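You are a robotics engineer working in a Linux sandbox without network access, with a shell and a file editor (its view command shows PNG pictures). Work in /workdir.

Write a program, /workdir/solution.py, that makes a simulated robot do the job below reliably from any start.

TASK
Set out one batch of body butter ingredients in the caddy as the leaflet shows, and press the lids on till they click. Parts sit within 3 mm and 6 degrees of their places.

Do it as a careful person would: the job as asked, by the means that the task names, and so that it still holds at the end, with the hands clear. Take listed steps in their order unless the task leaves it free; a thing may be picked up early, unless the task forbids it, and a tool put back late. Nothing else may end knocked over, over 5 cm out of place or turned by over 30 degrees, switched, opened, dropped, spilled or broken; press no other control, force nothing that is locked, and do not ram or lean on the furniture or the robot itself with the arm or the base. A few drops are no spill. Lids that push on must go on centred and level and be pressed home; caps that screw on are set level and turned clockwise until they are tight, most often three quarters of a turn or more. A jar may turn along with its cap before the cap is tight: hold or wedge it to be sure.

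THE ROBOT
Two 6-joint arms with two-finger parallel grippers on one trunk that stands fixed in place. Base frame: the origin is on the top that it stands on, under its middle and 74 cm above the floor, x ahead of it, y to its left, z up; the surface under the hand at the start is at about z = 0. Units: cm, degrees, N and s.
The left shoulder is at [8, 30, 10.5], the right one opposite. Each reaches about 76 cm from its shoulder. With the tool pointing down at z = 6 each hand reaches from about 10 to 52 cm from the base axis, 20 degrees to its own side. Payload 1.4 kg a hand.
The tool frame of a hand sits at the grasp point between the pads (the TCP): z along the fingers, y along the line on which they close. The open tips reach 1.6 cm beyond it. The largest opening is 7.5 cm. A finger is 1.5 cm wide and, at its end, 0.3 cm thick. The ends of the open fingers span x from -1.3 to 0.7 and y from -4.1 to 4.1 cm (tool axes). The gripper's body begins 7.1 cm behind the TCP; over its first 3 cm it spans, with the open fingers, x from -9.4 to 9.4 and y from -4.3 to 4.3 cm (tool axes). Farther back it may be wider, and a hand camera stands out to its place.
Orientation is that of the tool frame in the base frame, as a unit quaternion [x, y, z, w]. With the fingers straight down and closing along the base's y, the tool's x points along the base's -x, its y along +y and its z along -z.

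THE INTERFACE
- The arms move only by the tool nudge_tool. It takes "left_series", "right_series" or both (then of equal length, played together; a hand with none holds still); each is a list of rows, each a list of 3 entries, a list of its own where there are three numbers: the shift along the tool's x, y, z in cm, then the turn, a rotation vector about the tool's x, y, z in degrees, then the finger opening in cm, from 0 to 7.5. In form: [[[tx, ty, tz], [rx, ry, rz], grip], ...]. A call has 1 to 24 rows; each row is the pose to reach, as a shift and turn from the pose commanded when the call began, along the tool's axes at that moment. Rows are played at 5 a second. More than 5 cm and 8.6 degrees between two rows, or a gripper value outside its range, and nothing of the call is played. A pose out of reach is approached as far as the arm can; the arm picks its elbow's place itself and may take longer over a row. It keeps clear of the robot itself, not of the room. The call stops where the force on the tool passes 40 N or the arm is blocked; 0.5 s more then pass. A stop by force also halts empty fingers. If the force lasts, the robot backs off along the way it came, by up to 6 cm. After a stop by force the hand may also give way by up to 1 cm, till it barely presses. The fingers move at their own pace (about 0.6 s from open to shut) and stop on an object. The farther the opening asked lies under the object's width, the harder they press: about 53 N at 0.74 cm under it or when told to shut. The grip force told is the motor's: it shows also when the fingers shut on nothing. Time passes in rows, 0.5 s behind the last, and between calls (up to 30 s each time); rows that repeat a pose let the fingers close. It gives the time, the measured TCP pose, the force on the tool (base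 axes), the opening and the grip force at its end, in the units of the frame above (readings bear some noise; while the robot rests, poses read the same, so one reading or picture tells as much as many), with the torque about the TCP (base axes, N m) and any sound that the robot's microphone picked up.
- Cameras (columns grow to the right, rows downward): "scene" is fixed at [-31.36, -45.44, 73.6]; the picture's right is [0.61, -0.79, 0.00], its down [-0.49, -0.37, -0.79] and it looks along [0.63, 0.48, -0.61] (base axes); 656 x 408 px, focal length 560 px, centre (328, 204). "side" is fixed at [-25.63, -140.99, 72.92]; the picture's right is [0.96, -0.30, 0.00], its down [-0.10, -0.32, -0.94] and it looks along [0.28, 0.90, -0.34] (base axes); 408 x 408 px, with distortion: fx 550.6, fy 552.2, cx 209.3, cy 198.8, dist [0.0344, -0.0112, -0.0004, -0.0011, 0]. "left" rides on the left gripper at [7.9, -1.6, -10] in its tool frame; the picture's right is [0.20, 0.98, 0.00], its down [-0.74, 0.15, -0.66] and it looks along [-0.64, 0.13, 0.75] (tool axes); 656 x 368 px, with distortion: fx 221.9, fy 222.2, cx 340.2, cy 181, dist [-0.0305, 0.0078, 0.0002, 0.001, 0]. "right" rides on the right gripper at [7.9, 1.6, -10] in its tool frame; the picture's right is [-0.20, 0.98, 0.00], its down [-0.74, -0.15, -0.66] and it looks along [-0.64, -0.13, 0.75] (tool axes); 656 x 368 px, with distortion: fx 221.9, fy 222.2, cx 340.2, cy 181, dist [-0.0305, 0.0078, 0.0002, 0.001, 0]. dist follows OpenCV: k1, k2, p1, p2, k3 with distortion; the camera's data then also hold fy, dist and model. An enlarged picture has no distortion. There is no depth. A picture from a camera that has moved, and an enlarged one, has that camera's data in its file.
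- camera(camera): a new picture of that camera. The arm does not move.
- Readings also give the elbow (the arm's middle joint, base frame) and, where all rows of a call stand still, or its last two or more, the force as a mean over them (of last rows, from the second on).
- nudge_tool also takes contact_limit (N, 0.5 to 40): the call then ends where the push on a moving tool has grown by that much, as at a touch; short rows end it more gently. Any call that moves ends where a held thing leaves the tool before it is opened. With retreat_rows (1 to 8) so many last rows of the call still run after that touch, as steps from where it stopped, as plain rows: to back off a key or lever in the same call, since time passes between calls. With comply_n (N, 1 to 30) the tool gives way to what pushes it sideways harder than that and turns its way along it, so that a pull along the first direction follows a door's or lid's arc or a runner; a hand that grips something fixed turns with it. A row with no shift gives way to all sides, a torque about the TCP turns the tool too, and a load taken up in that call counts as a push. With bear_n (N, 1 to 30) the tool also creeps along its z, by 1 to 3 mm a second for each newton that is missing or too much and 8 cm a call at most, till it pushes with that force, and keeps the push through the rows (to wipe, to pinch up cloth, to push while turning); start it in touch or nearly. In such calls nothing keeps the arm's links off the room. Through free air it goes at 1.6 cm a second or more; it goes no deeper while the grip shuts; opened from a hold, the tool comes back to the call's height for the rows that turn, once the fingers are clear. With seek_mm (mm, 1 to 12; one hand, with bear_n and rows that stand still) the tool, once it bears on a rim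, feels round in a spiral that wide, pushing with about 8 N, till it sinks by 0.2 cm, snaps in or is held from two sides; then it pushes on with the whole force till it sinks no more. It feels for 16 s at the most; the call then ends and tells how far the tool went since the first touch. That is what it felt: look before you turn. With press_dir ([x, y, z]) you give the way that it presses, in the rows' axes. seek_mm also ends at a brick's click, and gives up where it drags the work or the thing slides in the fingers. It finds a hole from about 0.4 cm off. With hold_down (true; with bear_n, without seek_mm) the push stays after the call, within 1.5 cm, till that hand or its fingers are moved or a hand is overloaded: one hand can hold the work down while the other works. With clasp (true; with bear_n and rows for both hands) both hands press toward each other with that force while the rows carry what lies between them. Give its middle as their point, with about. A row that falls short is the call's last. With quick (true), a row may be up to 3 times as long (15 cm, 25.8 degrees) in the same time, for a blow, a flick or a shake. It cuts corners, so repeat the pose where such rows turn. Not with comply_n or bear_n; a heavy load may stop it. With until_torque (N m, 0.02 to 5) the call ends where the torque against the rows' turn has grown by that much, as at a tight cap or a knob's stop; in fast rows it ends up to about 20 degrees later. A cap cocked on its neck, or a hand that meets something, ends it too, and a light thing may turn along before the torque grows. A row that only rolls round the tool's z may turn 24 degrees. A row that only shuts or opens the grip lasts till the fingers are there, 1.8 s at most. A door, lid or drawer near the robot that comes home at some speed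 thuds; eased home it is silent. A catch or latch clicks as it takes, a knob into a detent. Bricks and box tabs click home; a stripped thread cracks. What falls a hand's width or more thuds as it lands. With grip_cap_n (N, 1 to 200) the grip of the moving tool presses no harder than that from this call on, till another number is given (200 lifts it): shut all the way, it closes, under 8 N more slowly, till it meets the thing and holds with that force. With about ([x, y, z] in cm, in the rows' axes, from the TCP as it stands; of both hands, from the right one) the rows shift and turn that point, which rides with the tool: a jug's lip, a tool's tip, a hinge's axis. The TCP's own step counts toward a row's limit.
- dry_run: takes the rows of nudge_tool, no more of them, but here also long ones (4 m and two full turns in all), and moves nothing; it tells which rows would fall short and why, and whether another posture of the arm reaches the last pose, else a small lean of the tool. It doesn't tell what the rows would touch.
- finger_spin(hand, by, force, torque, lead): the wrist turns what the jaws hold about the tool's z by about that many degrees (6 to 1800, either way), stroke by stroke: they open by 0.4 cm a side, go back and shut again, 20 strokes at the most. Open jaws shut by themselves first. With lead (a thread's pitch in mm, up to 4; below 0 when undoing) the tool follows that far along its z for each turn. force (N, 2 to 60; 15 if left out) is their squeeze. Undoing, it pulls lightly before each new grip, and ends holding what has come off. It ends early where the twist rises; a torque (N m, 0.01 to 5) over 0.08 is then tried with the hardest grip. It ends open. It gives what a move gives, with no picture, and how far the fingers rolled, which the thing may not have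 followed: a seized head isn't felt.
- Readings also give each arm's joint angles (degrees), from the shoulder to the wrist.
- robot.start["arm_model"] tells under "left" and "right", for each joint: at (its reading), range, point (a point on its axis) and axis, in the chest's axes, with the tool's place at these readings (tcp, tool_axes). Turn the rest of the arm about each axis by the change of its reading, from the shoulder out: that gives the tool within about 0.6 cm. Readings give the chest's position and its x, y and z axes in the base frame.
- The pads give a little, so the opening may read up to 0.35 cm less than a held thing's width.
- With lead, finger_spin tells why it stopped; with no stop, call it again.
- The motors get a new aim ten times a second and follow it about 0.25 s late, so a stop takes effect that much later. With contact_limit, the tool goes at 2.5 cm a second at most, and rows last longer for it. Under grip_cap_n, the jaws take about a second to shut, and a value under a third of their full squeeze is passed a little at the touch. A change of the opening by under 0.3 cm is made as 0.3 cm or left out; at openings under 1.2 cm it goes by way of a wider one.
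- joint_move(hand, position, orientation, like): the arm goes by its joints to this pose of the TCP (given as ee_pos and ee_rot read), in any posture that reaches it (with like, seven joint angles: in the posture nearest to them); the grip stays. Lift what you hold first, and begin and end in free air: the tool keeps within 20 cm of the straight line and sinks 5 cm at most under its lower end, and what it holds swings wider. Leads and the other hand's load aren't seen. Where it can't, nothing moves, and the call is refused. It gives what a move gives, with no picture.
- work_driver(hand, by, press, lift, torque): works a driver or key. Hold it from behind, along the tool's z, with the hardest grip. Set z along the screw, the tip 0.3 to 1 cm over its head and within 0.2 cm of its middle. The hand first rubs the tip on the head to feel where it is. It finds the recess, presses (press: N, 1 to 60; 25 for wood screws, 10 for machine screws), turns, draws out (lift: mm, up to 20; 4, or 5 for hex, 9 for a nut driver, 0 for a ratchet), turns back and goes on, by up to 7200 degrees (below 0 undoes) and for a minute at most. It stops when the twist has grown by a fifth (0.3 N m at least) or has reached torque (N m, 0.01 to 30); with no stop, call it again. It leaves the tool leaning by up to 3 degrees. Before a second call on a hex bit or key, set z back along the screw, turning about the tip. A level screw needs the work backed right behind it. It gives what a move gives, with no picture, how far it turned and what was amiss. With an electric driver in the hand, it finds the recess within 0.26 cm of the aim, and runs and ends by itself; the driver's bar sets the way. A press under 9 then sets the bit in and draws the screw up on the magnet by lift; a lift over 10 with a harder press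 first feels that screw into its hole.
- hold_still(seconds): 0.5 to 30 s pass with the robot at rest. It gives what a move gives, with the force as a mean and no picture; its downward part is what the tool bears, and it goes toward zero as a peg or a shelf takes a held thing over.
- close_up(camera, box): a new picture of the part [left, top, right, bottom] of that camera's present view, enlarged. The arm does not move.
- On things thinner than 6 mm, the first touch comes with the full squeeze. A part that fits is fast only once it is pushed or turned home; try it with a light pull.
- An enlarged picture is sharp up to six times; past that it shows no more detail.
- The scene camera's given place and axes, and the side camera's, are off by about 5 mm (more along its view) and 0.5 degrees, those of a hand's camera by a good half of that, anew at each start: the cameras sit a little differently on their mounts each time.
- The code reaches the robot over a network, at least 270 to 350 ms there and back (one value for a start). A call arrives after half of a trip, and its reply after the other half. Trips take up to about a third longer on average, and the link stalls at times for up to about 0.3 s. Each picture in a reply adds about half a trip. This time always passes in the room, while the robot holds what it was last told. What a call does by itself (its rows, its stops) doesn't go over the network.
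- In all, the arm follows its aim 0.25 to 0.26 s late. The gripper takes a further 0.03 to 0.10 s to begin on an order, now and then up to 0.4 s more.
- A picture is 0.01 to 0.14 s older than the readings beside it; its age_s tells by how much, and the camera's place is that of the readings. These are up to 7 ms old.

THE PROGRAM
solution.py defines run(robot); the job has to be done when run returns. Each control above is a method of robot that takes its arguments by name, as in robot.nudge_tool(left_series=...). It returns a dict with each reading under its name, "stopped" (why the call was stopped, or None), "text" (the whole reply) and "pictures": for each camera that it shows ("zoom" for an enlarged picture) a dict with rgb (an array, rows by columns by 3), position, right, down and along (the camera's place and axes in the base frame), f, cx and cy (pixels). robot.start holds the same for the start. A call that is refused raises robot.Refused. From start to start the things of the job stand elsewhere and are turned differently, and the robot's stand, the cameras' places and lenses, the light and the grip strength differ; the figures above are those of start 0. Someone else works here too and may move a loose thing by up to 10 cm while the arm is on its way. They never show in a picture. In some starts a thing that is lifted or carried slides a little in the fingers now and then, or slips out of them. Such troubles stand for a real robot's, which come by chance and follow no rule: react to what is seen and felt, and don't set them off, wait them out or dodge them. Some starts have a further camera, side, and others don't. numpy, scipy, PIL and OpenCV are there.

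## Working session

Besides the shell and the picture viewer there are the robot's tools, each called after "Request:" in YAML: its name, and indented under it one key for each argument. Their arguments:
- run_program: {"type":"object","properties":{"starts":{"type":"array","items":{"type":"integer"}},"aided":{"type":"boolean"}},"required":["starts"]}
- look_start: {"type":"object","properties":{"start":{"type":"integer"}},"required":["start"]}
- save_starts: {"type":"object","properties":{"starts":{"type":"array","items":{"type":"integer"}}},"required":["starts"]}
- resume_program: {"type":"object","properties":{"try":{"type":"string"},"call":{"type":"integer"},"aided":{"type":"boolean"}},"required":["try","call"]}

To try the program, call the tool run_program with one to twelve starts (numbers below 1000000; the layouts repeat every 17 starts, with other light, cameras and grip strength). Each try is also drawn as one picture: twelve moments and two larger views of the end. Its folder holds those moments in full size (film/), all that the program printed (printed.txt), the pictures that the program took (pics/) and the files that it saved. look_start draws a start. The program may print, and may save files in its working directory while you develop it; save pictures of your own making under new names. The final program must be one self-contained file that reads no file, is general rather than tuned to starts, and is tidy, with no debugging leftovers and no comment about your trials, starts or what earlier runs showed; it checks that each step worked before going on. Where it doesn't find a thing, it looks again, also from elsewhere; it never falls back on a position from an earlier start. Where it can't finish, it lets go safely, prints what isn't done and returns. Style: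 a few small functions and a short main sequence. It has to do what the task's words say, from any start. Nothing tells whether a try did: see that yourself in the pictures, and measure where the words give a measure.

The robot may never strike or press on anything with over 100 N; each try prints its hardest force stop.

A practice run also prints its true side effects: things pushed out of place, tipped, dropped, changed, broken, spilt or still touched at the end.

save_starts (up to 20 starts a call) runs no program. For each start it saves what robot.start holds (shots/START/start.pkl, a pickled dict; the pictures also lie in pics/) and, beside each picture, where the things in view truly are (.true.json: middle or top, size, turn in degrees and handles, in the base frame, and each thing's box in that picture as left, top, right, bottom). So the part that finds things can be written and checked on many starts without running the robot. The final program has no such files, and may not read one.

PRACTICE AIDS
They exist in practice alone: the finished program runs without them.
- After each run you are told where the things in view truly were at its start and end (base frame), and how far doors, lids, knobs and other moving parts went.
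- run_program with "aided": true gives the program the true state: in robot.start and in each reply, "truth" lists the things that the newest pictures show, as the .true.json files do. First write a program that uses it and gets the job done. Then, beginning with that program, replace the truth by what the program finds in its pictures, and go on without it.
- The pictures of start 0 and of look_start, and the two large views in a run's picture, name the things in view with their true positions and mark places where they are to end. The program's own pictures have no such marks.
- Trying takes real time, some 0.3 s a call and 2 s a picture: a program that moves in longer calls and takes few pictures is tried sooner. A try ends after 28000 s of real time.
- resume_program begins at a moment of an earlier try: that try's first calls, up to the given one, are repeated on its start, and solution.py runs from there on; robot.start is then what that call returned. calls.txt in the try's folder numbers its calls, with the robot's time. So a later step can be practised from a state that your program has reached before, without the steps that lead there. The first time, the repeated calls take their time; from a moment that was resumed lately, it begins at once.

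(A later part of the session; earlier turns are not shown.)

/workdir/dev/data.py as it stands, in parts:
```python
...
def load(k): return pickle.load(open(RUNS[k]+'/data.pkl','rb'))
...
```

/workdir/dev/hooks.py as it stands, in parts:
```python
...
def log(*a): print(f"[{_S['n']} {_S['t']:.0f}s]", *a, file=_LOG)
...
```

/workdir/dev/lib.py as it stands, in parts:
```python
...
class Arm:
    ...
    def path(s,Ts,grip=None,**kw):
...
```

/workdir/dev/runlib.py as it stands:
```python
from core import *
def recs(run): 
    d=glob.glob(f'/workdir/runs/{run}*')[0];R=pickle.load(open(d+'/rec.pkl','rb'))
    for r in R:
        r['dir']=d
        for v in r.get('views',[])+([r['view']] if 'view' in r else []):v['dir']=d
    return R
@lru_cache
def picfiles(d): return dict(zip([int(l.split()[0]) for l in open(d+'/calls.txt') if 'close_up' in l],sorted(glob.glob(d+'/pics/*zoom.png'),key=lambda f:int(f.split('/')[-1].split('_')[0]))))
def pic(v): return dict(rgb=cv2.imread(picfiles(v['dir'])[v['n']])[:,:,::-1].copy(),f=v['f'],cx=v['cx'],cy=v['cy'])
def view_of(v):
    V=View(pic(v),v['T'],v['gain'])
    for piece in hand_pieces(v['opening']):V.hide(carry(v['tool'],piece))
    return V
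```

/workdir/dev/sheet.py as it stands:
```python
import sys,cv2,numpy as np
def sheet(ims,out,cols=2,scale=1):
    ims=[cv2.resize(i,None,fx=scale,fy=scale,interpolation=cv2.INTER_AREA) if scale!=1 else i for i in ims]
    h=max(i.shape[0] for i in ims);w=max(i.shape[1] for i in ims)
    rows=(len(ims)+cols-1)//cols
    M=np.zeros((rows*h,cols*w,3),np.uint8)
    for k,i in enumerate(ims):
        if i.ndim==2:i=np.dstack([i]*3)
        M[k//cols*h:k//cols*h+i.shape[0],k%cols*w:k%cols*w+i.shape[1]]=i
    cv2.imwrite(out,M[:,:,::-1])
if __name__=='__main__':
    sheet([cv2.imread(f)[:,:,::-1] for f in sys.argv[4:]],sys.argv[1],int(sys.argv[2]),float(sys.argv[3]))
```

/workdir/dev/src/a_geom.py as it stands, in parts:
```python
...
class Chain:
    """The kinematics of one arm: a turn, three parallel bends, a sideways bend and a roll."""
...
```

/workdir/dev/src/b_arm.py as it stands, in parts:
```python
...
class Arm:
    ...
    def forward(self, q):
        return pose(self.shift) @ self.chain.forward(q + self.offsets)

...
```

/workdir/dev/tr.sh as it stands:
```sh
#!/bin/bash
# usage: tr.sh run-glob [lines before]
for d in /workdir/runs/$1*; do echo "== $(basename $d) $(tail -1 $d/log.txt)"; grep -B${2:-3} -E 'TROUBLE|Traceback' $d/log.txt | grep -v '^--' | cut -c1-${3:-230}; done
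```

```bash
cd /workdir/runs; sed -n 172,290p 018_start171/log.txt | cut -c1-260
```

```text
[300 511s] PLAN lid [ 39.38 -31.28   1.75] right lean 20 cost 1.0 -> [0.  3.6 2.3]
[302 515s]    sight/pick lid 0.64 [ 39.29 -31.21   1.55] moved [-0.09  0.07 -0.2 ] 2deg err [-0.01 -0.11 -0.15] tilt 0/0
[304 521s]   lower done [ 38.94 -31.32   5.35] open 6.83 0.18951409097637886
[305 521s]    sight/pick lid 0.65 [ 39.27 -31.15   1.52] moved [-0.02  0.06 -0.13] 0deg err [-0.03 -0.05 -0.18] tilt 0/0
[307 524s]    settle 2 calls [-0.06 -0.01  0.04]
[308 526s]   lower done [ 39.01 -31.2    2.88] open 6.83 0.07616328360021084
[311 530s]    sight/see_load lid 0.49 [ 39.47 -31.19   5.54] moved [ 0.14 -0.02 -0.1 ] 1deg err [ 0.07  0.01 -0.26] tilt 1/0
[311 530s]   pick done [ 39.08 -31.17   6.93] open 5.13 
[313 534s]    caddy share 1.00 seen 0.62 [35.57 -0.86  3.58] yaw -90.1 tilt 0.4
[314 534s]    sight/see_seated pot 0.51 [39.16 -0.76  4.24] moved [ 0.06 -0.04  0.07] 1deg err [-0.04  0.14  0.14] tilt 1/0
[315 534s]    sight/see_load lid 0.54 [37.6  -2.7  13.49] moved [ 0.02 -0.04  0.02] 1deg err [ 0.    0.1  -0.01] tilt 1/2
[317 540s]   lower done [38.76 -1.22  8.49] open 5.13 0.5861236089375341
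[318 540s]    caddy share 1.00 seen 0.61 [35.59 -0.87  3.66] yaw -90.2 tilt 0.5
[319 540s]    sight/see_load lid 0.43 [39.01 -0.94  7.09] moved [ 0.04  0.01 -0.02] 0deg err [ 0.01  0.16 -0.01] tilt 1/2
[321 544s]    settle 2 calls [-0.01 -0.05  0.  ]
[321 544s]   align done [38.92 -1.13  8.68] open 5.13 
[322 547s]   insert done [38.98 -0.94  7.97] open 5.13 
[325 550s]    caddy share 1.00 seen 0.62 [35.64 -0.95  3.63] yaw -90.1 tilt 0.4
[326 550s]    sight/see_seated pot 0.45 [39.23 -0.83  4.26] moved [0.01 0.02 0.04] 1deg err [0.03 0.07 0.16] tilt 1/0
[327 550s]    sight/see_load lid 0.56 [37.61 -2.88 13.  ] moved [ 0.01 -0.06  0.02] 1deg err [0.01 0.02 0.  ] tilt 2/2
[329 556s]   lower done [39.11 -1.05  8.84] open 5.13 0.217312939295349
[330 556s]    caddy share 0.95 seen 0.60 [35.56 -0.81  3.58] yaw -90.0 tilt 0.6
[331 556s]    sight/see_load lid 0.50 [39.33 -0.81  7.49] moved [ 0.01 -0.04  0.02] 0deg err [-0.07  0.09 -0.01] tilt 1/1
[336 566s]    settle 5 calls [0.04 0.16 0.03]
[336 566s]   align done [38.98 -0.8   8.58] open 5.13 
[337 568s]   insert done [38.96 -0.81  7.54] open 5.13 
[339 571s]   let_go done [38.89 -1.03 10.54] open 6.23 
[340 571s]    caddy share 0.97 seen 0.57 [35.57 -0.86  3.57] yaw -90.0 tilt 0.5
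[341 571s]    sight/see_seated lid 0.81 [39.1  -0.85  5.95] moved [-0.08 -0.11  0.1 ] 0deg err [-0.1   0.05  0.05] tilt 0/0
[343 576s]   lower done [38.89 -1.07 10.33] open 0.0 0.7216757599646184
[344 576s]    caddy share 0.95 seen 0.60 [35.6  -0.92  3.61] yaw -90.1 tilt 0.6
[347 581s]    settle 3 calls [ 0.1  -0.05  0.  ]
[348 583s]   lower done [38.99 -0.97  8.63] open 0.0 0.12929892563061096
[349 587s]   ! nudge_tool {'bear_n': 30} stopped:  ['heard: snap'] [-5.4, -6.0, 24.1] [39.27, -1.42, 7.81] 0.0
[352 593s]   let_go done [39.59 -0.19 10.51] open 6.21 
[352 593s]   press done right lean 16 1
[353 593s]    caddy share 0.97 seen 0.52 [35.49 -0.8   3.59] yaw -89.9 tilt 0.4
[354 593s]    sight/see_seated lid 0.74 [39.   -0.18  6.32] moved [-0.1   0.5   0.45] 17deg err [-0.2   0.12  0.12] tilt 17/18
[354 593s] PLAN lid [ 24.53 -31.38   1.72] right lean 10 cost 1.1 -> [8.2 3.6 2.3]
[356 598s]    sight/pick lid 0.51 [ 24.46 -31.38   1.51] moved [-0.07 -0.   -0.22] 2deg err [-0.04 -0.18 -0.19] tilt 1/0
[358 604s]   lower done [ 24.27 -31.41   5.64] open 6.81 0.13676598894601438
[359 604s]    sight/pick lid 0.62 [ 24.41 -31.33   1.58] moved [-0.05  0.05 -0.09] 1deg err [-0.09 -0.13 -0.12] tilt 1/0
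[363 611s]    settle 4 calls [-0.11 -0.07 -0.  ]
[364 613s]   lower done [ 24.24 -31.16   3.01] open 6.81 0.10861136428612822
[367 617s]    sight/see_load lid 0.57 [ 24.38 -31.37   5.64] moved [-0.01 -0.02 -0.05] 1deg err [-0.02 -0.07 -0.16] tilt 0/0
[367 617s]   pick done [ 24.12 -31.21   6.98] open 5.08 
[369 622s]    caddy share 1.00 seen 0.92 [35.45 -0.86  3.47] yaw -89.7 tilt 0.4
[370 622s]    sight/see_seated pot 0.47 [39.19 -9.1   4.11] moved [ 0.06 -0.03  0.08] 1deg err [-0.11  0.2   0.01] tilt 1/0
[371 622s]    sight/see_load lid 0.56 [ 38.23 -10.12  13.89] moved [ 0.   -0.05  0.03] 1deg err [-0.17  0.08 -0.11] tilt 1/1
[373 628s]   lower done [38.74 -9.47  8.41] open 5.08 0.6401503780807603
[374 628s]    caddy share 1.00 seen 0.91 [35.5  -0.82  3.56] yaw -89.9 tilt 0.5
[375 628s]    sight/see_load lid 0.55 [38.9  -9.27  7.1 ] moved [ 0.02 -0.02 -0.  ] 1deg err [-0.1   0.13  0.  ] tilt 1/1
[380 637s]    settle 5 calls [-0.06  0.04  0.14]
[381 637s]    caddy share 1.00 seen 0.95 [35.45 -0.8   3.54] yaw -89.8 tilt 0.5
[382 637s]    sight/see_load lid 0.64 [39.18 -9.04  7.28] moved [ 0.02 -0.02 -0.  ] 1deg err [-0.12  0.16 -0.02] tilt 1/1
[387 647s]    settle 5 calls [ 0.03 -0.06  0.16]
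[387 647s]   align done [39.07 -9.32  8.6 ] open 5.08 
[388 649s]   insert done [38.96 -9.18  7.13] open 5.08 
[390 652s]   let_go done [39.11 -9.18 10.86] open 6.19 
[391 652s]    caddy share 1.00 seen 0.93 [35.52 -0.87  3.51] yaw -89.8 tilt 0.5
[392 652s]    sight/see_seated lid 0.86 [39.16 -9.1   5.87] moved [-0.1   0.02  0.13] 1deg err [-0.14  0.1  -0.03] tilt 0/0
[394 656s]   lower done [39.14 -9.26 11.17] open 0.05 0.15654033186172234
[395 656s]    caddy share 0.99 seen 0.84 [35.64 -0.96  3.57] yaw -90.0 tilt 0.5
[400 666s]    settle 5 calls [-0.1  -0.03  0.01]
[401 668s]   lower done [39.16 -9.27  8.56] open 0.05 0.14585891689324898
[402 672s]   ! nudge_tool {'bear_n': 30} stopped:  ['heard: snap'] [-4.1, -3.6, 27.3] [39.38, -9.71, 7.75] 0.05
[405 677s]   let_go done [39.47 -8.96 11.28] open 6.23 
[405 677s]   press done right lean 10 1
[406 677s]    caddy share 0.99 seen 0.85 [35.62 -0.97  3.51] yaw -90.0 tilt 0.4
[407 677s]    sight/see_seated lid 0.83 [39.25 -9.25  5.74] moved [-0.09 -0.02 -0.02] 1deg err [-0.05 -0.05 -0.06] tilt 1/0
[407 677s] PLAN lid [ 49.18 -31.21   1.53] right lean 30 cost 1.6 -> [-8.2  3.6  2.3]
[409 681s]    sight/pick lid 0.69 [ 48.98 -31.07   1.46] moved [-0.2   0.15 -0.07] 1deg err [-0.02 -0.07 -0.04] tilt 21/21
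[411 687s]   lower done [ 49.09 -30.87   5.  ] open 6.83 0.3927936812738622
[412 687s]    sight/pick lid 0.69 [ 48.95 -31.05   1.47] moved [-0.03  0.02 -0.06] 0deg err [-0.05 -0.05 -0.03] tilt 21/21
[416 694s]    settle 4 calls [-0.01  0.01  0.1 ]
[417 697s]   lower done [ 48.91 -31.04   2.74] open 6.83 0.144599086532002
[420 700s]    sight/see_load lid 0.51 [ 49.03 -31.01   5.32] moved [ 0.05 -0.04 -0.06] 1deg err [ 0.03  0.19 -0.08] tilt 21/22
[420 700s]   pick done [ 48.92 -30.88   6.45] open 5.13 
[422 705s]    caddy share 1.00 seen 0.33 [35.54 -0.69  3.69] yaw -90.0 tilt 0.5
[423 705s]    sight/see_seated pot 0.56 [39.02  7.51  4.41] moved [-0.03 -0.05  0.07] 0deg err [-0.08  0.31  0.31] tilt 1/0
[424 705s]    sight/see_load lid 0.51 [37.13  4.07 12.87] moved [ 0.05  0.01 -0.02] 1deg err [-0.07  0.27  0.17] tilt 1/1
[426 711s]   lower done [38.7   6.94  7.98] open 5.13 0.722461152602784
[427 711s]    caddy share 1.00 seen 0.30 [35.44 -0.7   3.67] yaw -90.0 tilt 0.4
[428 711s]    sight/see_load lid 0.52 [39.01  7.36  6.95] moved [ 0.03 -0.04  0.01] 0deg err [-0.19  0.26  0.15] tilt 1/2
[433 721s]    settle 5 calls [ 0.05  0.01 -0.01]
[433 721s]   align done [38.66  7.06  8.38] open 5.13 
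[434 724s]   insert done [38.56  7.17  7.13] open 5.13 
[436 727s]   let_go done [38.56  7.15 10.61] open 6.23 
[437 727s]    caddy share 0.94 seen 0.20 [35.47 -0.55  3.57] yaw -89.9 tilt 0.6
[438 727s]    sight/see_seated lid 0.74 [38.87  7.54  6.09] moved [-0.07 -0.1   0.14] 0deg err [-0.23  0.24  0.19] tilt 1/0
[441 738s]   lower done [38.77  7.92 11.14] open 0.0 0.24507681776158366
[442 738s]    caddy share 1.00 seen 0.89 [35.58 -1.15  3.65] yaw -89.8 tilt 0.5
[445 744s]    settle 3 calls [ 0.08 -0.04 -0.02]
[446 746s]   lower done [38.92  7.15  8.74] open 0.0 0.22700732107591676
[447 750s]   ! nudge_tool {'bear_n': 30} stopped:  ['heard: snap'] [-2.4, 2.9, 25.3] [38.69, 6.73, 7.9] 0.0
[450 756s]   let_go done [39.23  6.92 10.65] open 6.16 
[450 756s]   press done left lean 6 1
[451 756s]    caddy share 1.00 seen 0.89 [35.58 -1.12  3.58] yaw -89.9 tilt 0.6
[452 756s]    sight/see_seated lid 0.84 [39.09  7.14  5.78] moved [ 0.03  0.04 -0.03] 1deg err [-0.11 -0.06 -0.02] tilt 0/0
[452 756s] PLAN lavender [ 17.22 -12.8    4.51] left lean 20 cost 0.9 -> [-9.5 -4.2  2.2]
[454 761s]    sight/pick lavender 0.52 [ 17.22 -12.87   5.25] moved [-0.   -0.07  0.74] 2deg err [ 0.02 -0.07  0.75] tilt 2/0
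[456 765s]   lower done [ 17.21 -12.29  10.42] open 4.55 0.5215015549135539
[457 765s]    sight/pick lavender 0.47 [ 17.36 -12.92   5.14] moved [ 0.13 -0.05 -0.11] 0deg err [ 0.16 -0.12  0.64] tilt 2/0
[460 770s]    settle 3 calls [-0.07 -0.09  0.03]
[461 773s]   lower done [ 17.12 -12.67   6.73] open 4.55 0.48295358348950557
[464 778s]    sight/see_load lavender 0.56 [ 17.41 -12.98   8.96] moved [ 0.07 -0.1  -0.08] 1deg err [ 0.11 -0.18  0.56] tilt 1/0
[464 778s]   pick done [ 17.26 -12.57  10.36] open 2.81 
[466 781s]    caddy share 1.00 seen 0.70 [35.8  -0.93  3.56] yaw -89.6 tilt 0.7
[467 781s]    sight/see_load lavender 0.53 [28.79  9.95 14.35] moved [ 0.02  0.02 -0.01] 0deg err [ 0.29  0.05 -0.05] tilt 1/0
[469 788s]   lower done [30.83  8.73  9.32] open 2.81 0.3146655727685927
[470 788s]    caddy share 1.00 seen 0.64 [35.77 -1.08  3.58] yaw -89.7 tilt 0.5
[471 788s]    sight/see_load lavender 0.57 [31.2   8.54  7.91] moved [-0.02  0.03 -0.  ] 0deg err [ 0.2  -0.16 -0.09] tilt 0/0
[474 794s]    settle 3 calls [ 0.06 -0.01 -0.  ]
[475 794s]    caddy share 1.00 seen 0.67 [35.66 -1.19  3.58] yaw -89.9 tilt 0.6
[476 794s]    sight/see_load lavender 0.57 [31.56  8.43  7.56] moved [-0.01  0.04  0.03] 0deg err [ 0.06 -0.17  0.06] tilt 1/0
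[481 804s]    settle 5 calls [ 0.07 -0.02 -0.05]
[481 804s]   align done [31.2   8.49  8.88] open 2.81 
[482 806s]   insert done [31.1   8.54  7.07] open 2.81 
[484 810s]   let_go done [31.32  8.43 11.19] open 3.91 
```

View /workdir/runs/018_start171/film.png

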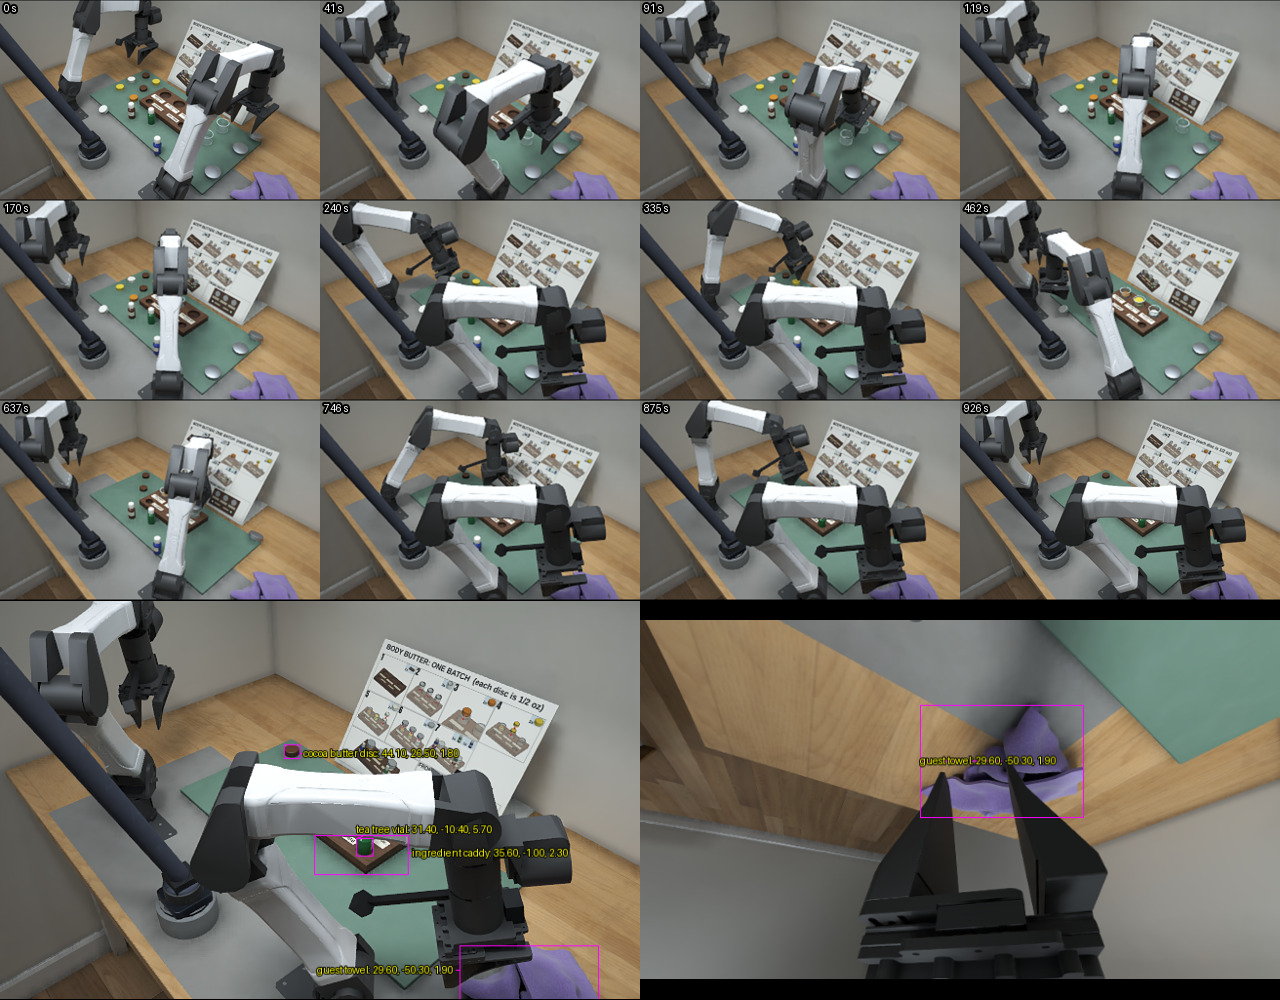

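```bash
cd /workdir/runs; sed -n 345,354p 018_start171/calls.txt | cut -c1-420; cd ../dev; cat > t7.py <<'E'
from runlib import *
import sys
for run in sys.argv[1:]:
    R=recs(run)
    st=pickle.load(open('/workdir/shots/0/start.pkl','rb')) if os.path.exists('/workdir/shots/0/start.pkl') else None
    for i,r in enumerate(R):
        if r['what']=='play' and 'press' in r['who'] and 'let_go' in r['who']:
            ch=Chain(st,r['side'])
            print(run,r['n'],'start',ch.forward(r['q0'])[:3,3],'aim',ch.forward(r['joints'][-1])[:3,3],'end',ch.forward(r['q'])[:3,3],r['force'])
E
head -20 core.py; python t7.py 018_start171 018_start170 018_start174 018_start185
```

```text
345 577.5 s nudge_tool
346 579.4 s nudge_tool
347 581.2 s nudge_tool
348 583.4 s nudge_tool
349 587.4 s nudge_tool
350 589.4 s nudge_tool
351 591.5 s nudge_tool
352 593.1 s nudge_tool
353 593.4 s close_up
354 593.9 s close_up
import glob,os,pickle,sys,time
os.environ.setdefault('OPENBLAS_NUM_THREADS','1')
for _f in sorted(glob.glob('/workdir/dev/src/*.py')): exec(compile(open(_f).read(),_f,'exec'))
np.set_printoptions(suppress=True,linewidth=220,precision=2)
from sheet import sheet
def camT(p): return pose(p['position'],Rotation.from_matrix(np.array([p['right'],p['down'],p['along']]).T).as_matrix())
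def draw(view,outline,T,im=None,col=(255,0,0),raw=None):
    im=np.clip(np.nan_to_num(view.rgb),0,255).astype(np.uint8).copy() if im is None else im
    P=outline(carry(np.linalg.inv(T),view.T[:3,3]))[0]
    for u in view.project(carry(T,P)):
        if np.abs(u).max()<5000: cv2.circle(im,(int(round(u[0])),int(round(u[1]))),0,col,-1)
    return im
def draw_solids(view,solids,im,col=(255,0,0)):
    for s in solids:
        T=np.linalg.inv(np.vstack([s[:12].reshape(3,4),[0,0,0,1]]));h,r,a,b=s[12:]
        t=np.linspace(0,2*np.pi,33)+.01;ring=np.c_[r*np.cos(t)+a*np.sign(np.cos(t)),r*np.sin(t)+b*np.sign(np.sin(t)),0*t]
        U=[np.clip(view.project(carry(T,ring+[0,0,z])),-3000,3000).astype(np.int32) for z in (0,h)]
        cv2.polylines(im,U,True,col);cv2.polylines(im,[cv2.convexHull(np.vstack(U))],True,col)
    return im
def draw_balls(view,balls,im,col=(0,255,0)):
```

```bash
cd /workdir/dev; ls /workdir/shots | head -30 | tr '\n' ' '; cat > t7.py <<'E'
from runlib import *
import sys
st=pickle.load(open(sorted(glob.glob('/workdir/shots/*/start.pkl'))[0],'rb'))
for run in sys.argv[1:]:
    R=recs(run)
    for i,r in enumerate(R):
        if r['what']=='play' and 'press' in r['who'] and 'let_go' in r['who']:
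            ch=Chain(st,r['side'])
            print(run,r['n'],'start',ch.forward(r['q0'])[:3,3],'aim',ch.forward(r['joints'][-1])[:3,3],'end',ch.forward(r['q'])[:3,3],r['force'])
E
python t7.py 018_start171 018_start170 018_start174 018_start185; grep -h bear_n /workdir/runs/018_*/log.txt | cut -c1-150; grep -n "rise\|let_go\|play" hooks.py | head
```

```text
0 1 10 11 12 13 14 15 16 2 3 4 5 6 7 8 9 [604 1107s]   ! nudge_tool {'bear_n': 30} stopped:  ['heard: snap'] [-2.2, 0.6, 27.4] [38.98, 27.41, 7.67] 0.0
[648 1179s]   ! nudge_tool {'bear_n': 30} stopped:  ['heard: snap'] [-2.2, 1.5, 27.5] [39.22, 19.67, 7.74] 0.0
[692 1257s]   ! nudge_tool {'bear_n': 30} stopped:  ['heard: snap'] [-4.0, 3.1, 27.6] [39.3, 11.67, 7.61] 0.0
[349 587s]   ! nudge_tool {'bear_n': 30} stopped:  ['heard: snap'] [-5.4, -6.0, 24.1] [39.27, -1.42, 7.81] 0.0
[402 672s]   ! nudge_tool {'bear_n': 30} stopped:  ['heard: snap'] [-4.1, -3.6, 27.3] [39.38, -9.71, 7.75] 0.05
[447 750s]   ! nudge_tool {'bear_n': 30} stopped:  ['heard: snap'] [-2.4, 2.9, 25.3] [38.69, 6.73, 7.9] 0.0
[491 901s]   ! nudge_tool {'bear_n': 30} stopped:  ['heard: snap'] [-2.4, -1.0, 28.3] [38.7, 37.19, 7.65] 0.0
[531 964s]   ! nudge_tool {'bear_n': 30} stopped:  ['heard: snap'] [-2.3, 0.0, 26.9] [39.18, 21.46, 7.82] 0.0
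[655 1219s]   ! nudge_tool {'bear_n': 30} stopped:  ['heard: snap'] [-1.7, -0.6, 27.9] [38.9, 29.39, 7.65] 0.06
[445 761s]   ! nudge_tool {'bear_n': 30} stopped:  ['heard: snap'] [-3.6, 3.9, 24.7] [38.77, -0.5, 8.02] 0.05
[512 871s]   ! nudge_tool {'bear_n': 30} stopped:  ['heard: snap'] [-3.4, 2.0, 24.3] [38.95, 7.96, 7.85] 0.0
[556 942s]   ! nudge_tool {'bear_n': 30} stopped:  ['heard: snap'] [-1.2, 0.5, 27.8] [39.06, 16.7, 7.82] 0.0
71:for _n in ("lower", "pick", "align", "insert", "let_go"): _trace(_n)
72:_play0 = Arm.play
73:def _play(self, joints, **o):
74:    q, lag = self.q, self.lag; ok = _play0(self, joints, **o); r = _S["reply"]
75:    _REC.append(dict(what="play", n=_S["n"], side=self.side, q0=q, lag0=lag, joints=np.array(joints), q=self.q, lag=self.lag, o=o, stopped=r["stopped"], force=r[self.side + "_force"], who=[f.name for f in traceback.extract_stack()][-6:-1]))
77:Arm.play = _play
```

```bash
cd /workdir/dev; cat > t7.py <<'E'
from runlib import *
import sys
st=pickle.load(open(sorted(glob.glob('/workdir/shots/*/start.pkl'))[0],'rb'))
for run in sys.argv[1:]:
    R=recs(run)
    ns=[int(l[1:].split()[0]) for l in open(R[0]['dir']+'/log.txt') if 'bear_n' in l]
    for i,r in enumerate(R):
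        if r['what']=='play' and (r['n']-3 in ns or r['n']+1 in ns):
            ch=Chain(st,r['side'])
            print(run,r['n'],'start',ch.forward(r['q0'])[:3,3],'aim',ch.forward(r['joints'][-1])[:3,3],'end',ch.forward(r['q'])[:3,3],r['force'])
E
python t7.py 018_start171 018_start170 018_start174 018_start185; grep -h -B3 -A3 bear_n /workdir/runs/01[5-7]_*/log.txt | cut -c1-190 | head -40; grep -n -A8 "def bear\|def press" old/src_016/*.py
```

```text
018_start171 348 start [39.42 -1.73 10.86] aim [39.31 -1.66  8.25] end [39.25 -1.64  8.36] [1.4, 0.5, 0.9]
018_start171 352 start [39.88 -0.82  7.69] aim [39.91 -0.84 11.7 ] end [39.87 -0.88 10.23] [-0.8, -0.6, -0.6]
018_start171 401 start [39.27 -9.89 10.85] aim [39.36 -9.84  8.24] end [39.3  -9.79  8.36] [-0.5, -0.2, 0.3]
018_start171 405 start [39.34 -9.35  8.01] aim [39.39 -9.42 12.01] end [39.62 -9.49 11.08] [-1.2, -0.3, -0.6]
018_start171 446 start [38.9   6.89 11.07] aim [38.8   6.91  8.49] end [38.72  6.93  8.7 ] [1.1, -0.6, 0.4]
018_start171 450 start [38.76  6.88  8.28] aim [38.79  6.91 12.28] end [39.04  6.7  10.62] [-1.3, 0.8, -0.6]
018_start170 603 start [39.09 27.65 10.93] aim [39.14 27.54  8.26] end [39.18 27.44  8.28] [0.4, 0.1, 1.3]
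018_start170 607 start [39.14 27.17  7.97] aim [39.15 27.21 11.97] end [39.27 27.3  11.97] [-0.3, -0.3, -0.3]
018_start170 647 start [39.36 19.89 10.85] aim [39.32 19.8   8.31] end [39.34 19.69  8.44] [0.7, -0.6, 0.4]
018_start170 651 start [39.26 19.49  7.92] aim [39.29 19.53 11.92] end [39.45 19.52 11.46] [-0.7, 1.0, -0.2]
018_start170 691 start [39.37 12.04 10.67] aim [39.4  11.9   8.11] end [39.33 11.77  8.14] [0.5, -0.6, 0.6]
018_start170 695 start [39.29 11.13  7.88] aim [39.35 11.22 11.88] end [39.58 11.42 11.06] [-0.5, 0.1, -1.1]
018_start174 490 start [39.09 37.   10.9 ] aim [38.96 37.11  8.26] end [38.83 37.18  8.32] [0.7, -0.1, 0.5]
018_start174 494 start [38.5  37.56  8.07] aim [38.55 37.5  12.07] end [38.91 37.39 11.79] [-0.8, 0.1, 0.0]
018_start174 530 start [39.23 21.57 10.83] aim [39.26 21.59  8.34] end [39.27 21.38  8.56] [1.1, -0.5, 0.9]
018_start174 534 start [39.31 21.51  7.82] aim [39.34 21.49 11.82] end [39.52 21.43 11.64] [0.1, -0.3, -0.2]
018_start174 654 start [39.21 29.33 10.93] aim [39.22 29.29  8.29] end [39.14 29.32  8.39] [0.9, 0.0, -0.9]
018_start174 658 start [38.95 29.53  8.07] aim [38.98 29.48 12.07] end [39.07 29.44 11.61] [-1.2, 0.2, -0.8]
018_start185 444 start [38.78 -0.43 11.6 ] aim [38.67 -0.34  8.75] end [38.62 -0.42  8.79] [1.3, -0.4, 0.3]
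018_start185 448 start [39.26 -1.09  8.21] aim [39.33 -1.05 12.21] end [39.34 -1.1  10.52] [-1.4, 1.0, -1.0]
018_start185 511 start [39.    7.98 11.21] aim [38.93  7.97  8.61] end [38.89  8.    8.74] [1.2, -0.1, 0.5]
018_start185 515 start [39.14  7.98  8.13] aim [39.16  7.97 12.13] end [39.23  7.88 10.73] [-1.1, 1.1, -0.1]
018_start185 555 start [39.21 16.69 11.09] aim [39.08 16.65  8.49] end [39.06 16.71  8.38] [0.9, 0.2, 1.8]
018_start185 559 start [39.08 16.5   8.  ] aim [39.13 16.56 12.  ] end [39.13 16.61 11.47] [-1.2, -0.3, 0.4]
[329 508s]    sight/sits_right lid 0.74 [39.33 27.14  5.81] moved [-0.   -0.05  0.08] 1deg err [ 0.03  0.04 -0.09] tilt 0/0
[330 508s]    caddy share 1.00 seen 0.34 [35.72 18.98  3.47] yaw -89.9 tilt 0.6
[335 518s]   ! nudge_tool {'contact_limit': 8} stopped: stopped in row 5 (left hand): the force on the tool changed by as much as was asked; the commanded pose now lies on the row's line, as
[336 522s]   ! nudge_tool {'bear_n': 30, 'press_dir': [0.37481348758580774, 0.007818592432536976, 0.9270672678593164]} stopped: None [] [-9.9, 1.2, 28.7] [38.47, 27.44, 7.06] 0.0
[337 523s]   press done [38.68 27.21  8.31] open 0.0 
[337 523s] PLAN lid [33.76 -9.53  1.87] left lean 20 cost 1.4 -> [0.  3.6 2.3]
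[339 528s]    sight/pick lid 0.44 [33.76 -9.52  1.79] moved [-0.01  0.01 -0.09] 6deg err [ 0.16 -0.22  0.09] tilt 1/0
--
[419 693s]    caddy share 0.98 seen 0.62 [35.76 -0.8   3.58] yaw -90.0 tilt 0.5
[420 693s]    sight/sits_right lid 0.83 [39.22 -0.81  5.99] moved [-0.07 -0.07  0.12] 0deg err [0.12 0.09 0.09] tilt 1/0
[421 693s]    caddy share 0.98 seen 0.62 [35.76 -0.8   3.58] yaw -90.0 tilt 0.5
[425 703s]   ! nudge_tool {'bear_n': 30, 'press_dir': [0.35398156183719426, -0.004851021075141469, 0.9352398202994936]} stopped:  ['heard: snap'] [-5.7, -5.9, 23.5] [38.89, -1.62, 7.7] 0.0
[426 704s]   press done [39.2  -1.1   8.27] open 0.0 
[426 704s] PLAN lid [ 24.57 -31.41   1.71] right lean 10 cost 1.2 -> [8.2 3.6 2.3]
[428 709s]    sight/pick lid 0.56 [ 24.46 -31.39   1.56] moved [-0.12  0.03 -0.14] 0deg err [-0.04 -0.19 -0.14] tilt 1/0
--
[446 737s]    caddy share 1.00 seen 1.00 [35.81 -0.99  3.51] yaw -90.2 tilt 0.4
[447 737s]    sight/sits_right lid 0.86 [39.21 -9.28  5.89] moved [-0.03 -0.    0.15] 0deg err [ 0.11 -0.08 -0.01] tilt 0/0
[448 737s]    caddy share 1.00 seen 1.00 [35.81 -0.99  3.5 ] yaw -90.2 tilt 0.4
[451 745s]   ! nudge_tool {'bear_n': 30, 'press_dir': [0.1845014099499374, -0.0037960998808916585, 0.9828249179544541]} stopped:  ['heard: snap'] [-3.4, -1.9, 24.1] [39.18, -9.95, 7.73] 0.09
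[452 747s]   press done [39.44 -9.42  8.18] open 0.09 
[452 747s] PLAN lid [ 49.24 -31.17   1.52] right lean 40 cost 1.5 -> [-8.2  3.6  2.3]
[454 749s]    sight/pick lid 0.75 [ 49.07 -31.02   1.49] moved [-0.16  0.15 -0.03] 0deg err [ 0.07 -0.02 -0.01] tilt 21/21
--
[377 646s]    sight/sits_right lid 0.77 [39.18 20.65  5.95] moved [-0.2   0.05  0.09] 1deg err [-0.02 -0.15  0.05] tilt 1/0
[378 646s]    caddy share 0.96 seen 0.32 [35.72 28.84  3.52] yaw -90.2 tilt 0.6
[380 651s]   ! nudge_tool {'contact_limit': 8} stopped: stopped in row 5 (left hand): touch [] [-0.4, 0.4, -0.1] [39.09, 21.41, 7.64] 0.0
[381 654s]   ! nudge_tool {'bear_n': 30, 'press_dir': [0.3928331283420338, 0.006407244536159842, 0.9195874512489092]} stopped:  ['heard: snap'] [-9.5, 2.9, 26.5] [39.13, 21.53, 6.96] 0.0
[382 656s]   press done [39.18 20.81  8.32] open 0.0 
[382 656s] PLAN lid [35.13 -1.93  1.94] left lean 20 cost 1.1 -> [-8.2  3.6  2.3]
[384 659s]    sight/pick lid 0.59 [35.05 -2.08  2.2 ] moved [-0.08 -0.15  0.26] 7deg err [-0.15 -0.18  0.5 ] tilt 2/0
--
[403 687s]    sight/sits_right lid 0.81 [39.44 37.18  5.85] moved [-0.03 -0.01  0.09] 1deg err [ 0.14 -0.02 -0.05] tilt 0/0
[404 687s]    caddy share 1.00 seen 0.35 [35.81 28.98  3.49] yaw -90.4 tilt 0.4
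[408 696s]   ! nudge_tool {'contact_limit': 8} stopped: stopped in row 6 (left hand): touch ['heard: snap'] [-0.7, -0.2, -1.1] [38.57, 36.87, 7.73] 0.0
[409 699s]   ! nudge_tool {'bear_n': 30, 'press_dir': [0.3303508624040846, 0.001151505446701835, 0.9438575007616795]} stopped:  [] [-8.4, -1.1, 26.6] [38.69, 37.0, 7.15] 0.0
[410 701s]   press done [39.17 37.23  8.37] open 0.0 
[410 701s] PLAN lid [45.44 -4.79  1.37] left lean 40 cost 1.8 -> [0.  3.6 2.3]
[412 704s]    sight/pick lid 0.65 [45.44 -4.98  2.07] moved [-0.   -0.19  0.7 ] 2deg err [-0.16 -0.28  0.57] tilt 17/19
--
old/src_016/b_arm.py:85:    def bear(self, force):
old/src_016/b_arm.py-86-        """Pushes straight down with that force for a few seconds."""
old/src_016/b_arm.py-87-        rows = [[[0, 0, 0], [0, 0, 0], self.grip]] * 12
old/src_016/b_arm.py-88-        self.read(self.robot.nudge_tool(**{self.side + "_series": rows}, bear_n=force, press_dir=(-self.tool[2, :3]).tolist()))
old/src_016/b_arm.py-89-
old/src_016/b_arm.py-90-    def snap(self, box=(0, 0, 656, 368)):
old/src_016/b_arm.py-91-        reply = self.robot.close_up(camera=self.side, box=[int(b) for b in box])
old/src_016/b_arm.py-92-        if self.side + "_ee_pos" in reply:
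old/src_016/b_arm.py-93-            self.read(reply)
--
old/src_016/i_skills.py:159:def press(room, arm, lid):
old/src_016/i_skills.py-160-    """Presses on the lid's middle with the shut fingers till it clicks."""
old/src_016/i_skills.py-161-    clicks = arm.clicks
old/src_016/i_skills.py-162-    for _ in range(3):
old/src_016/i_skills.py-163-        top = see_caddy(room, arm) @ lid.T @ pose(LID.height / 2 * UP)
old/src_016/i_skills.py-164-        tool = pose(top[:3, 3], arm.tool[:3, :3]) @ pose([0, 0, -1.6])
old/src_016/i_skills.py-165-        arm.line(above(tool, 1.2), grip=0, grip_cap_n=20)
old/src_016/i_skills.py-166-        arm.settle(above(tool, 1.2), 0.2)
old/src_016/i_skills.py-167-        arm.line(above(tool, -0.3), 0.4, contact_limit=8)
```

```bash
cd /workdir/dev; ./tr.sh 018_start170 9 330; grep "survey" /workdir/runs/018_start170/log.txt | cut -c1-700
```

```text
== 018_start170 [762 1366s] END real 1053s cpu 89s
[96 187s]   align done [39.12 10.82  7.38] open 4.49 
[97 189s]   insert done [38.95 10.63  5.66] open 4.49 
[99 192s]   let_go done [39.13 10.53  9.58] open 5.58 
[100 192s]    caddy share 0.91 seen 0.26 [35.68 18.81  3.38] yaw -90.1 tilt 0.6
[101 192s]    sight/see_seated pot 0.55 [39.18 10.58  4.11] moved [-0.1  -0.03  0.1 ] 0deg err [-0.02 -0.12  0.01] tilt 0/0
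[101 192s] PLAN pot [45.22 -1.44  3.03] left lean 30 cost 1.8 -> [-8.2  3.6  0.6]
[103 195s]    sight/pick pot 0.59 [45.35 -1.66  2.96] moved [ 0.13 -0.22 -0.08] 4deg err [ 0.15 -0.26  0.06] tilt 0/0
[105 201s]   lower done [44.93 -1.17  7.06] open 6.17 0.25693520842185075
[106 201s]    sight/pick pot 0.10 [45.52 -1.53  4.1 ] moved [0.18 0.12 1.14] 3deg err [ 8.02 -0.13  1.2 ] tilt 3/0
[106 201s] TROUBLE the pot is not where it was
[257 470s]   insert done [38.76 18.96  7.94] open 3.46 
[259 472s]   let_go done [38.96 18.93 11.89] open 4.59 
[260 472s]    caddy share 1.00 seen 0.45 [35.62 18.86  3.5 ] yaw -90.0 tilt 0.7
[261 472s]    sight/see_seated shea butter 0.47 [39.49 18.85  5.39] moved [ 0.21 -0.02  0.53] 20deg err [ 0.29 -0.25  0.49] tilt 20/0
[263 477s]   lower done [39.29 18.84 10.31] open 0.0 0.13170530387497295
[264 477s]    caddy share 1.00 seen 0.65 [35.59 18.9   3.56] yaw -89.8 tilt 0.5
[269 486s]    settle 5 calls [-0.01  0.1  -0.27]
[270 488s]   lower done [39.17 18.91  7.68] open 0.0 0.026947233951845354
[273 493s]   ! nudge_tool {} stopped:  ['left hand out of reach, approached as far as the arm can: row 3 (row 3: joint 4 at its end (1 is at the shoulder); short by 0.9 cm and 0.0 degrees)'] [-1.4, 0.5, -0.3] [39.16, 19.57, 14.75] 4.65
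[273 493s] TROUBLE the hand was stopped as it rose
[310 567s] survey caddy [35.54 18.87] cocoa butter 0.64 [44.3 46.7  1.8] 1; lid 0.50 [25.4 -0.7  1.8] 2; coconut oil 0.49 [16.8 41.7  1.8] 5; tea tree 0.48 [24.5 19.2  4.6] 0; cocoa butter 0.46 [36.5 38.9  1.8] 1; coconut oil 0.46 [31.8 44.4  1.8] 0; lid 0.43 [ 43.4 -14.    1.7] 2; lid 0.42 [33.5 -9.6  1.7] 2; lavender 0.40 [18.
[312 579s]    caddy share 1.00 seen 0.67 [35.46 18.88  3.52] yaw -89.9 tilt 0.4
[313 579s]    sight/see_seated shea butter 0.60 [39.42 18.94  4.2 ] moved [ 0.32  0.05 -0.69] 4deg err [ 0.22 -0.16 -0.7 ] tilt 4/0
[315 583s]   lower done [39.08 18.96 10.08] open 3.66 0.18928899675993993
[316 583s]    caddy share 1.00 seen 0.70 [35.57 18.96  3.52] yaw -89.7 tilt 0.6
[318 587s]    settle 2 calls [-0.05  0.05 -0.05]
[319 589s]   lower done [39.11 18.95  7.75] open 0.0 0.140435350607325
[322 594s]   ! nudge_tool {} stopped:  ['left hand out of reach, approached as far as the arm can: row 3 (row 3: joint 4 at its end (1 is at the shoulder); short by 0.9 cm and 0.0 degrees)'] [-1.6, 0.0, -0.6] [39.19, 19.66, 14.46] 4.65
[322 594s] TROUBLE the hand was stopped as it rose
[322 594s] TROUBLE no shea butter is in reach
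[372 698s]   let_go done [39.03 18.95 14.9 ] open 4.65 
[372 698s]   press done left lean 5 0
[373 698s]    caddy share 1.00 seen 0.62 [35.52 18.79  3.58] yaw -90.0 tilt 0.2
[374 698s]    sight/see_seated shea butter 0.66 [39.43 18.86  4.29] moved [ 0.27  0.06 -0.68] 4deg err [ 0.23 -0.24 -0.61] tilt 4/0
[376 703s]   lower done [39.21 18.71 10.18] open 0.0 0.17981222061869057
[377 703s]    caddy share 1.00 seen 0.67 [35.54 18.88  3.55] yaw -89.9 tilt 0.5
[380 708s]    settle 3 calls [ 0.02 -0.07 -0.01]
[381 710s]   lower done [39.16 18.87  7.75] open 0.0 0.09637176224623104
[384 715s]   ! nudge_tool {} stopped:  ['left hand out of reach, approached as far as the arm can: row 3 (row 3: joint 4 at its end (1 is at the shoulder); short by 1.0 cm and 0.0 degrees)'] [-1.4, 0.2, -1.3] [39.23, 19.55, 14.51] 4.62
[384 715s] TROUBLE the hand was stopped as it rose
[384 715s] TROUBLE no shea butter is in reach
[434 817s]   let_go done [38.97 18.83 14.82] open 4.55 
[434 817s]   press done left lean 4 0
[435 817s]    caddy share 1.00 seen 0.63 [35.48 18.87  3.51] yaw -89.8 tilt 0.4
[436 817s]    sight/see_seated shea butter 0.65 [39.38 18.95  4.24] moved [ 0.25  0.07 -0.65] 5deg err [ 0.18 -0.15 -0.66] tilt 5/0
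[438 822s]   lower done [38.98 18.88 10.29] open 0.0 0.07750438203104375
[439 822s]    caddy share 1.00 seen 0.71 [35.58 18.91  3.56] yaw -89.8 tilt 0.6
[441 825s]    settle 2 calls [-0.03  0.01 -0.07]
[442 828s]   lower done [39.24 18.98  7.77] open 0.0 0.12363747698700665
[445 832s]   ! nudge_tool {} stopped:  ['left hand out of reach, approached as far as the arm can: row 3 (row 3: joint 4 at its end (1 is at the shoulder); short by 1.1 cm and 0.0 degrees)'] [-1.7, 0.8, -1.0] [39.27, 19.62, 14.49] 4.59
[445 832s] TROUBLE the hand was stopped as it rose
[445 832s] TROUBLE no shea butter is in reach
[36 69s] survey caddy [35.48 18.79] cocoa butter 0.61 [44.1 46.6  1.8] 1; beeswax 0.60 [38.1 45.8  1.8] 3; shea butter 0.56 [28.8 51.2  1.8] 3; cocoa butter 0.55 [36.6 39.   1.8] 2; coconut oil 0.54 [31.8 44.5  1.8] 2; coconut oil 0.54 [16.8 41.7  1.8] 5; shea butter 0.54 [44.1 39.   1.8] 3; tea tree 0.50 [24.6 19.3  4.5] 0; clove 0.49 [21.6 27.3  4.5] 1; lid 0.48 [25.4 -0.7  1.7] 2; lavender 0.41 [18.3  5.8  4.6] 2; lid 0.41 [ 43.5 -14.1   1.7] 2; pot 0.40 [ 9.6 -8.5  2. ] 1; lid 0.40 [33.5 -9.5  1.7] 0; pot 0.37 [33.5 -0.6  2.9] 0; pot 0.33 [45.2 -1.4  3. ] 3
[143 278s] survey caddy [35.49 18.86] cocoa butter 0.68 [44.4 46.7  1.8] 1; cocoa butter 0.61 [36.6 38.9  1.8] 0; beeswax 0.60 [38.2 45.9  1.8] 2; shea butter 0.56 [44.2 39.   1.9] 4; tea tree 0.54 [24.6 19.3  4.6] 1; shea butter 0.54 [28.9 51.4  1.8] 2; coconut oil 0.53 [31.9 44.5  1.8] 2; lid 0.49 [25.4 -0.6  1.8] 4; clove 0.48 [21.4 27.3  4.7] 0; coconut oil 0.47 [16.8 41.7  1.7] 4; lid 0.45 [33.5 -9.5  1.7] 2; lid 0.43 [ 43.2 -14.    1.7] 4; lavender 0.41 [18.2  5.8  4.7] 2; pot 0.33 [37.3 -1.4  3. ] 2
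[310 567s] survey caddy [35.54 18.87] cocoa butter 0.64 [44.3 46.7  1.8] 1; lid 0.50 [25.4 -0.7  1.8] 2; coconut oil 0.49 [16.8 41.7  1.8] 5; tea tree 0.48 [24.5 19.2  4.6] 0; cocoa butter 0.46 [36.5 38.9  1.8] 1; coconut oil 0.46 [31.8 44.4  1.8] 0; lid 0.43 [ 43.4 -14.    1.7] 2; lid 0.42 [33.5 -9.6  1.7] 2; lavender 0.40 [18.3  5.8  4.6] 1; clove 0.31 [21.6 27.3  4.5] 0
[359 669s] survey caddy [35.48 18.91] cocoa butter 0.58 [36.7 38.9  1.8] 1; coconut oil 0.56 [31.9 44.4  1.8] 1; coconut oil 0.51 [17.  41.7  2.2] 20; tea tree 0.50 [24.5 19.3  4.6] 1; cocoa butter 0.46 [44.3 46.6  1.9] 5; lid 0.46 [25.3 -0.6  1.7] 1; clove 0.44 [21.6 27.4  4.5] 1; lid 0.41 [33.5 -9.6  1.7] 1; lid 0.33 [ 43.5 -13.9   2. ] 9; lavender 0.32 [18.3  5.8  4.6] 2
[421 788s] survey caddy [35.56 18.87] cocoa butter 0.60 [44.1 46.6  2. ] 7; coconut oil 0.58 [16.8 41.6  1.8] 4; tea tree 0.52 [24.6 19.2  4.5] 1; lid 0.48 [25.5 -0.6  1.8] 4; coconut oil 0.48 [31.9 44.5  1.9] 4; cocoa butter 0.47 [36.3 38.9  1.8] 1; lid 0.43 [33.7 -9.6  1.7] 2; lid 0.37 [ 43.5 -14.    1.9] 6; clove 0.37 [21.5 27.3  4.5] 1; lavender 0.35 [18.3  5.8  4.6] 1
[482 908s] survey caddy [35.52 18.86] cocoa butter 0.63 [44.4 46.7  1.8] 2; cocoa butter 0.61 [36.6 38.9  1.8] 1; coconut oil 0.60 [16.8 41.6  1.8] 4; tea tree 0.51 [24.5 19.3  4.6] 1; lid 0.50 [25.4 -0.6  1.8] 3; coconut oil 0.49 [31.8 44.4  1.8] 3; lid 0.43 [ 43.6 -13.9   1.8] 4; lid 0.43 [33.5 -9.4  1.9] 5; clove 0.42 [21.4 27.3  4.6] 0; lavender 0.40 [18.3  5.8  4.6] 1
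```

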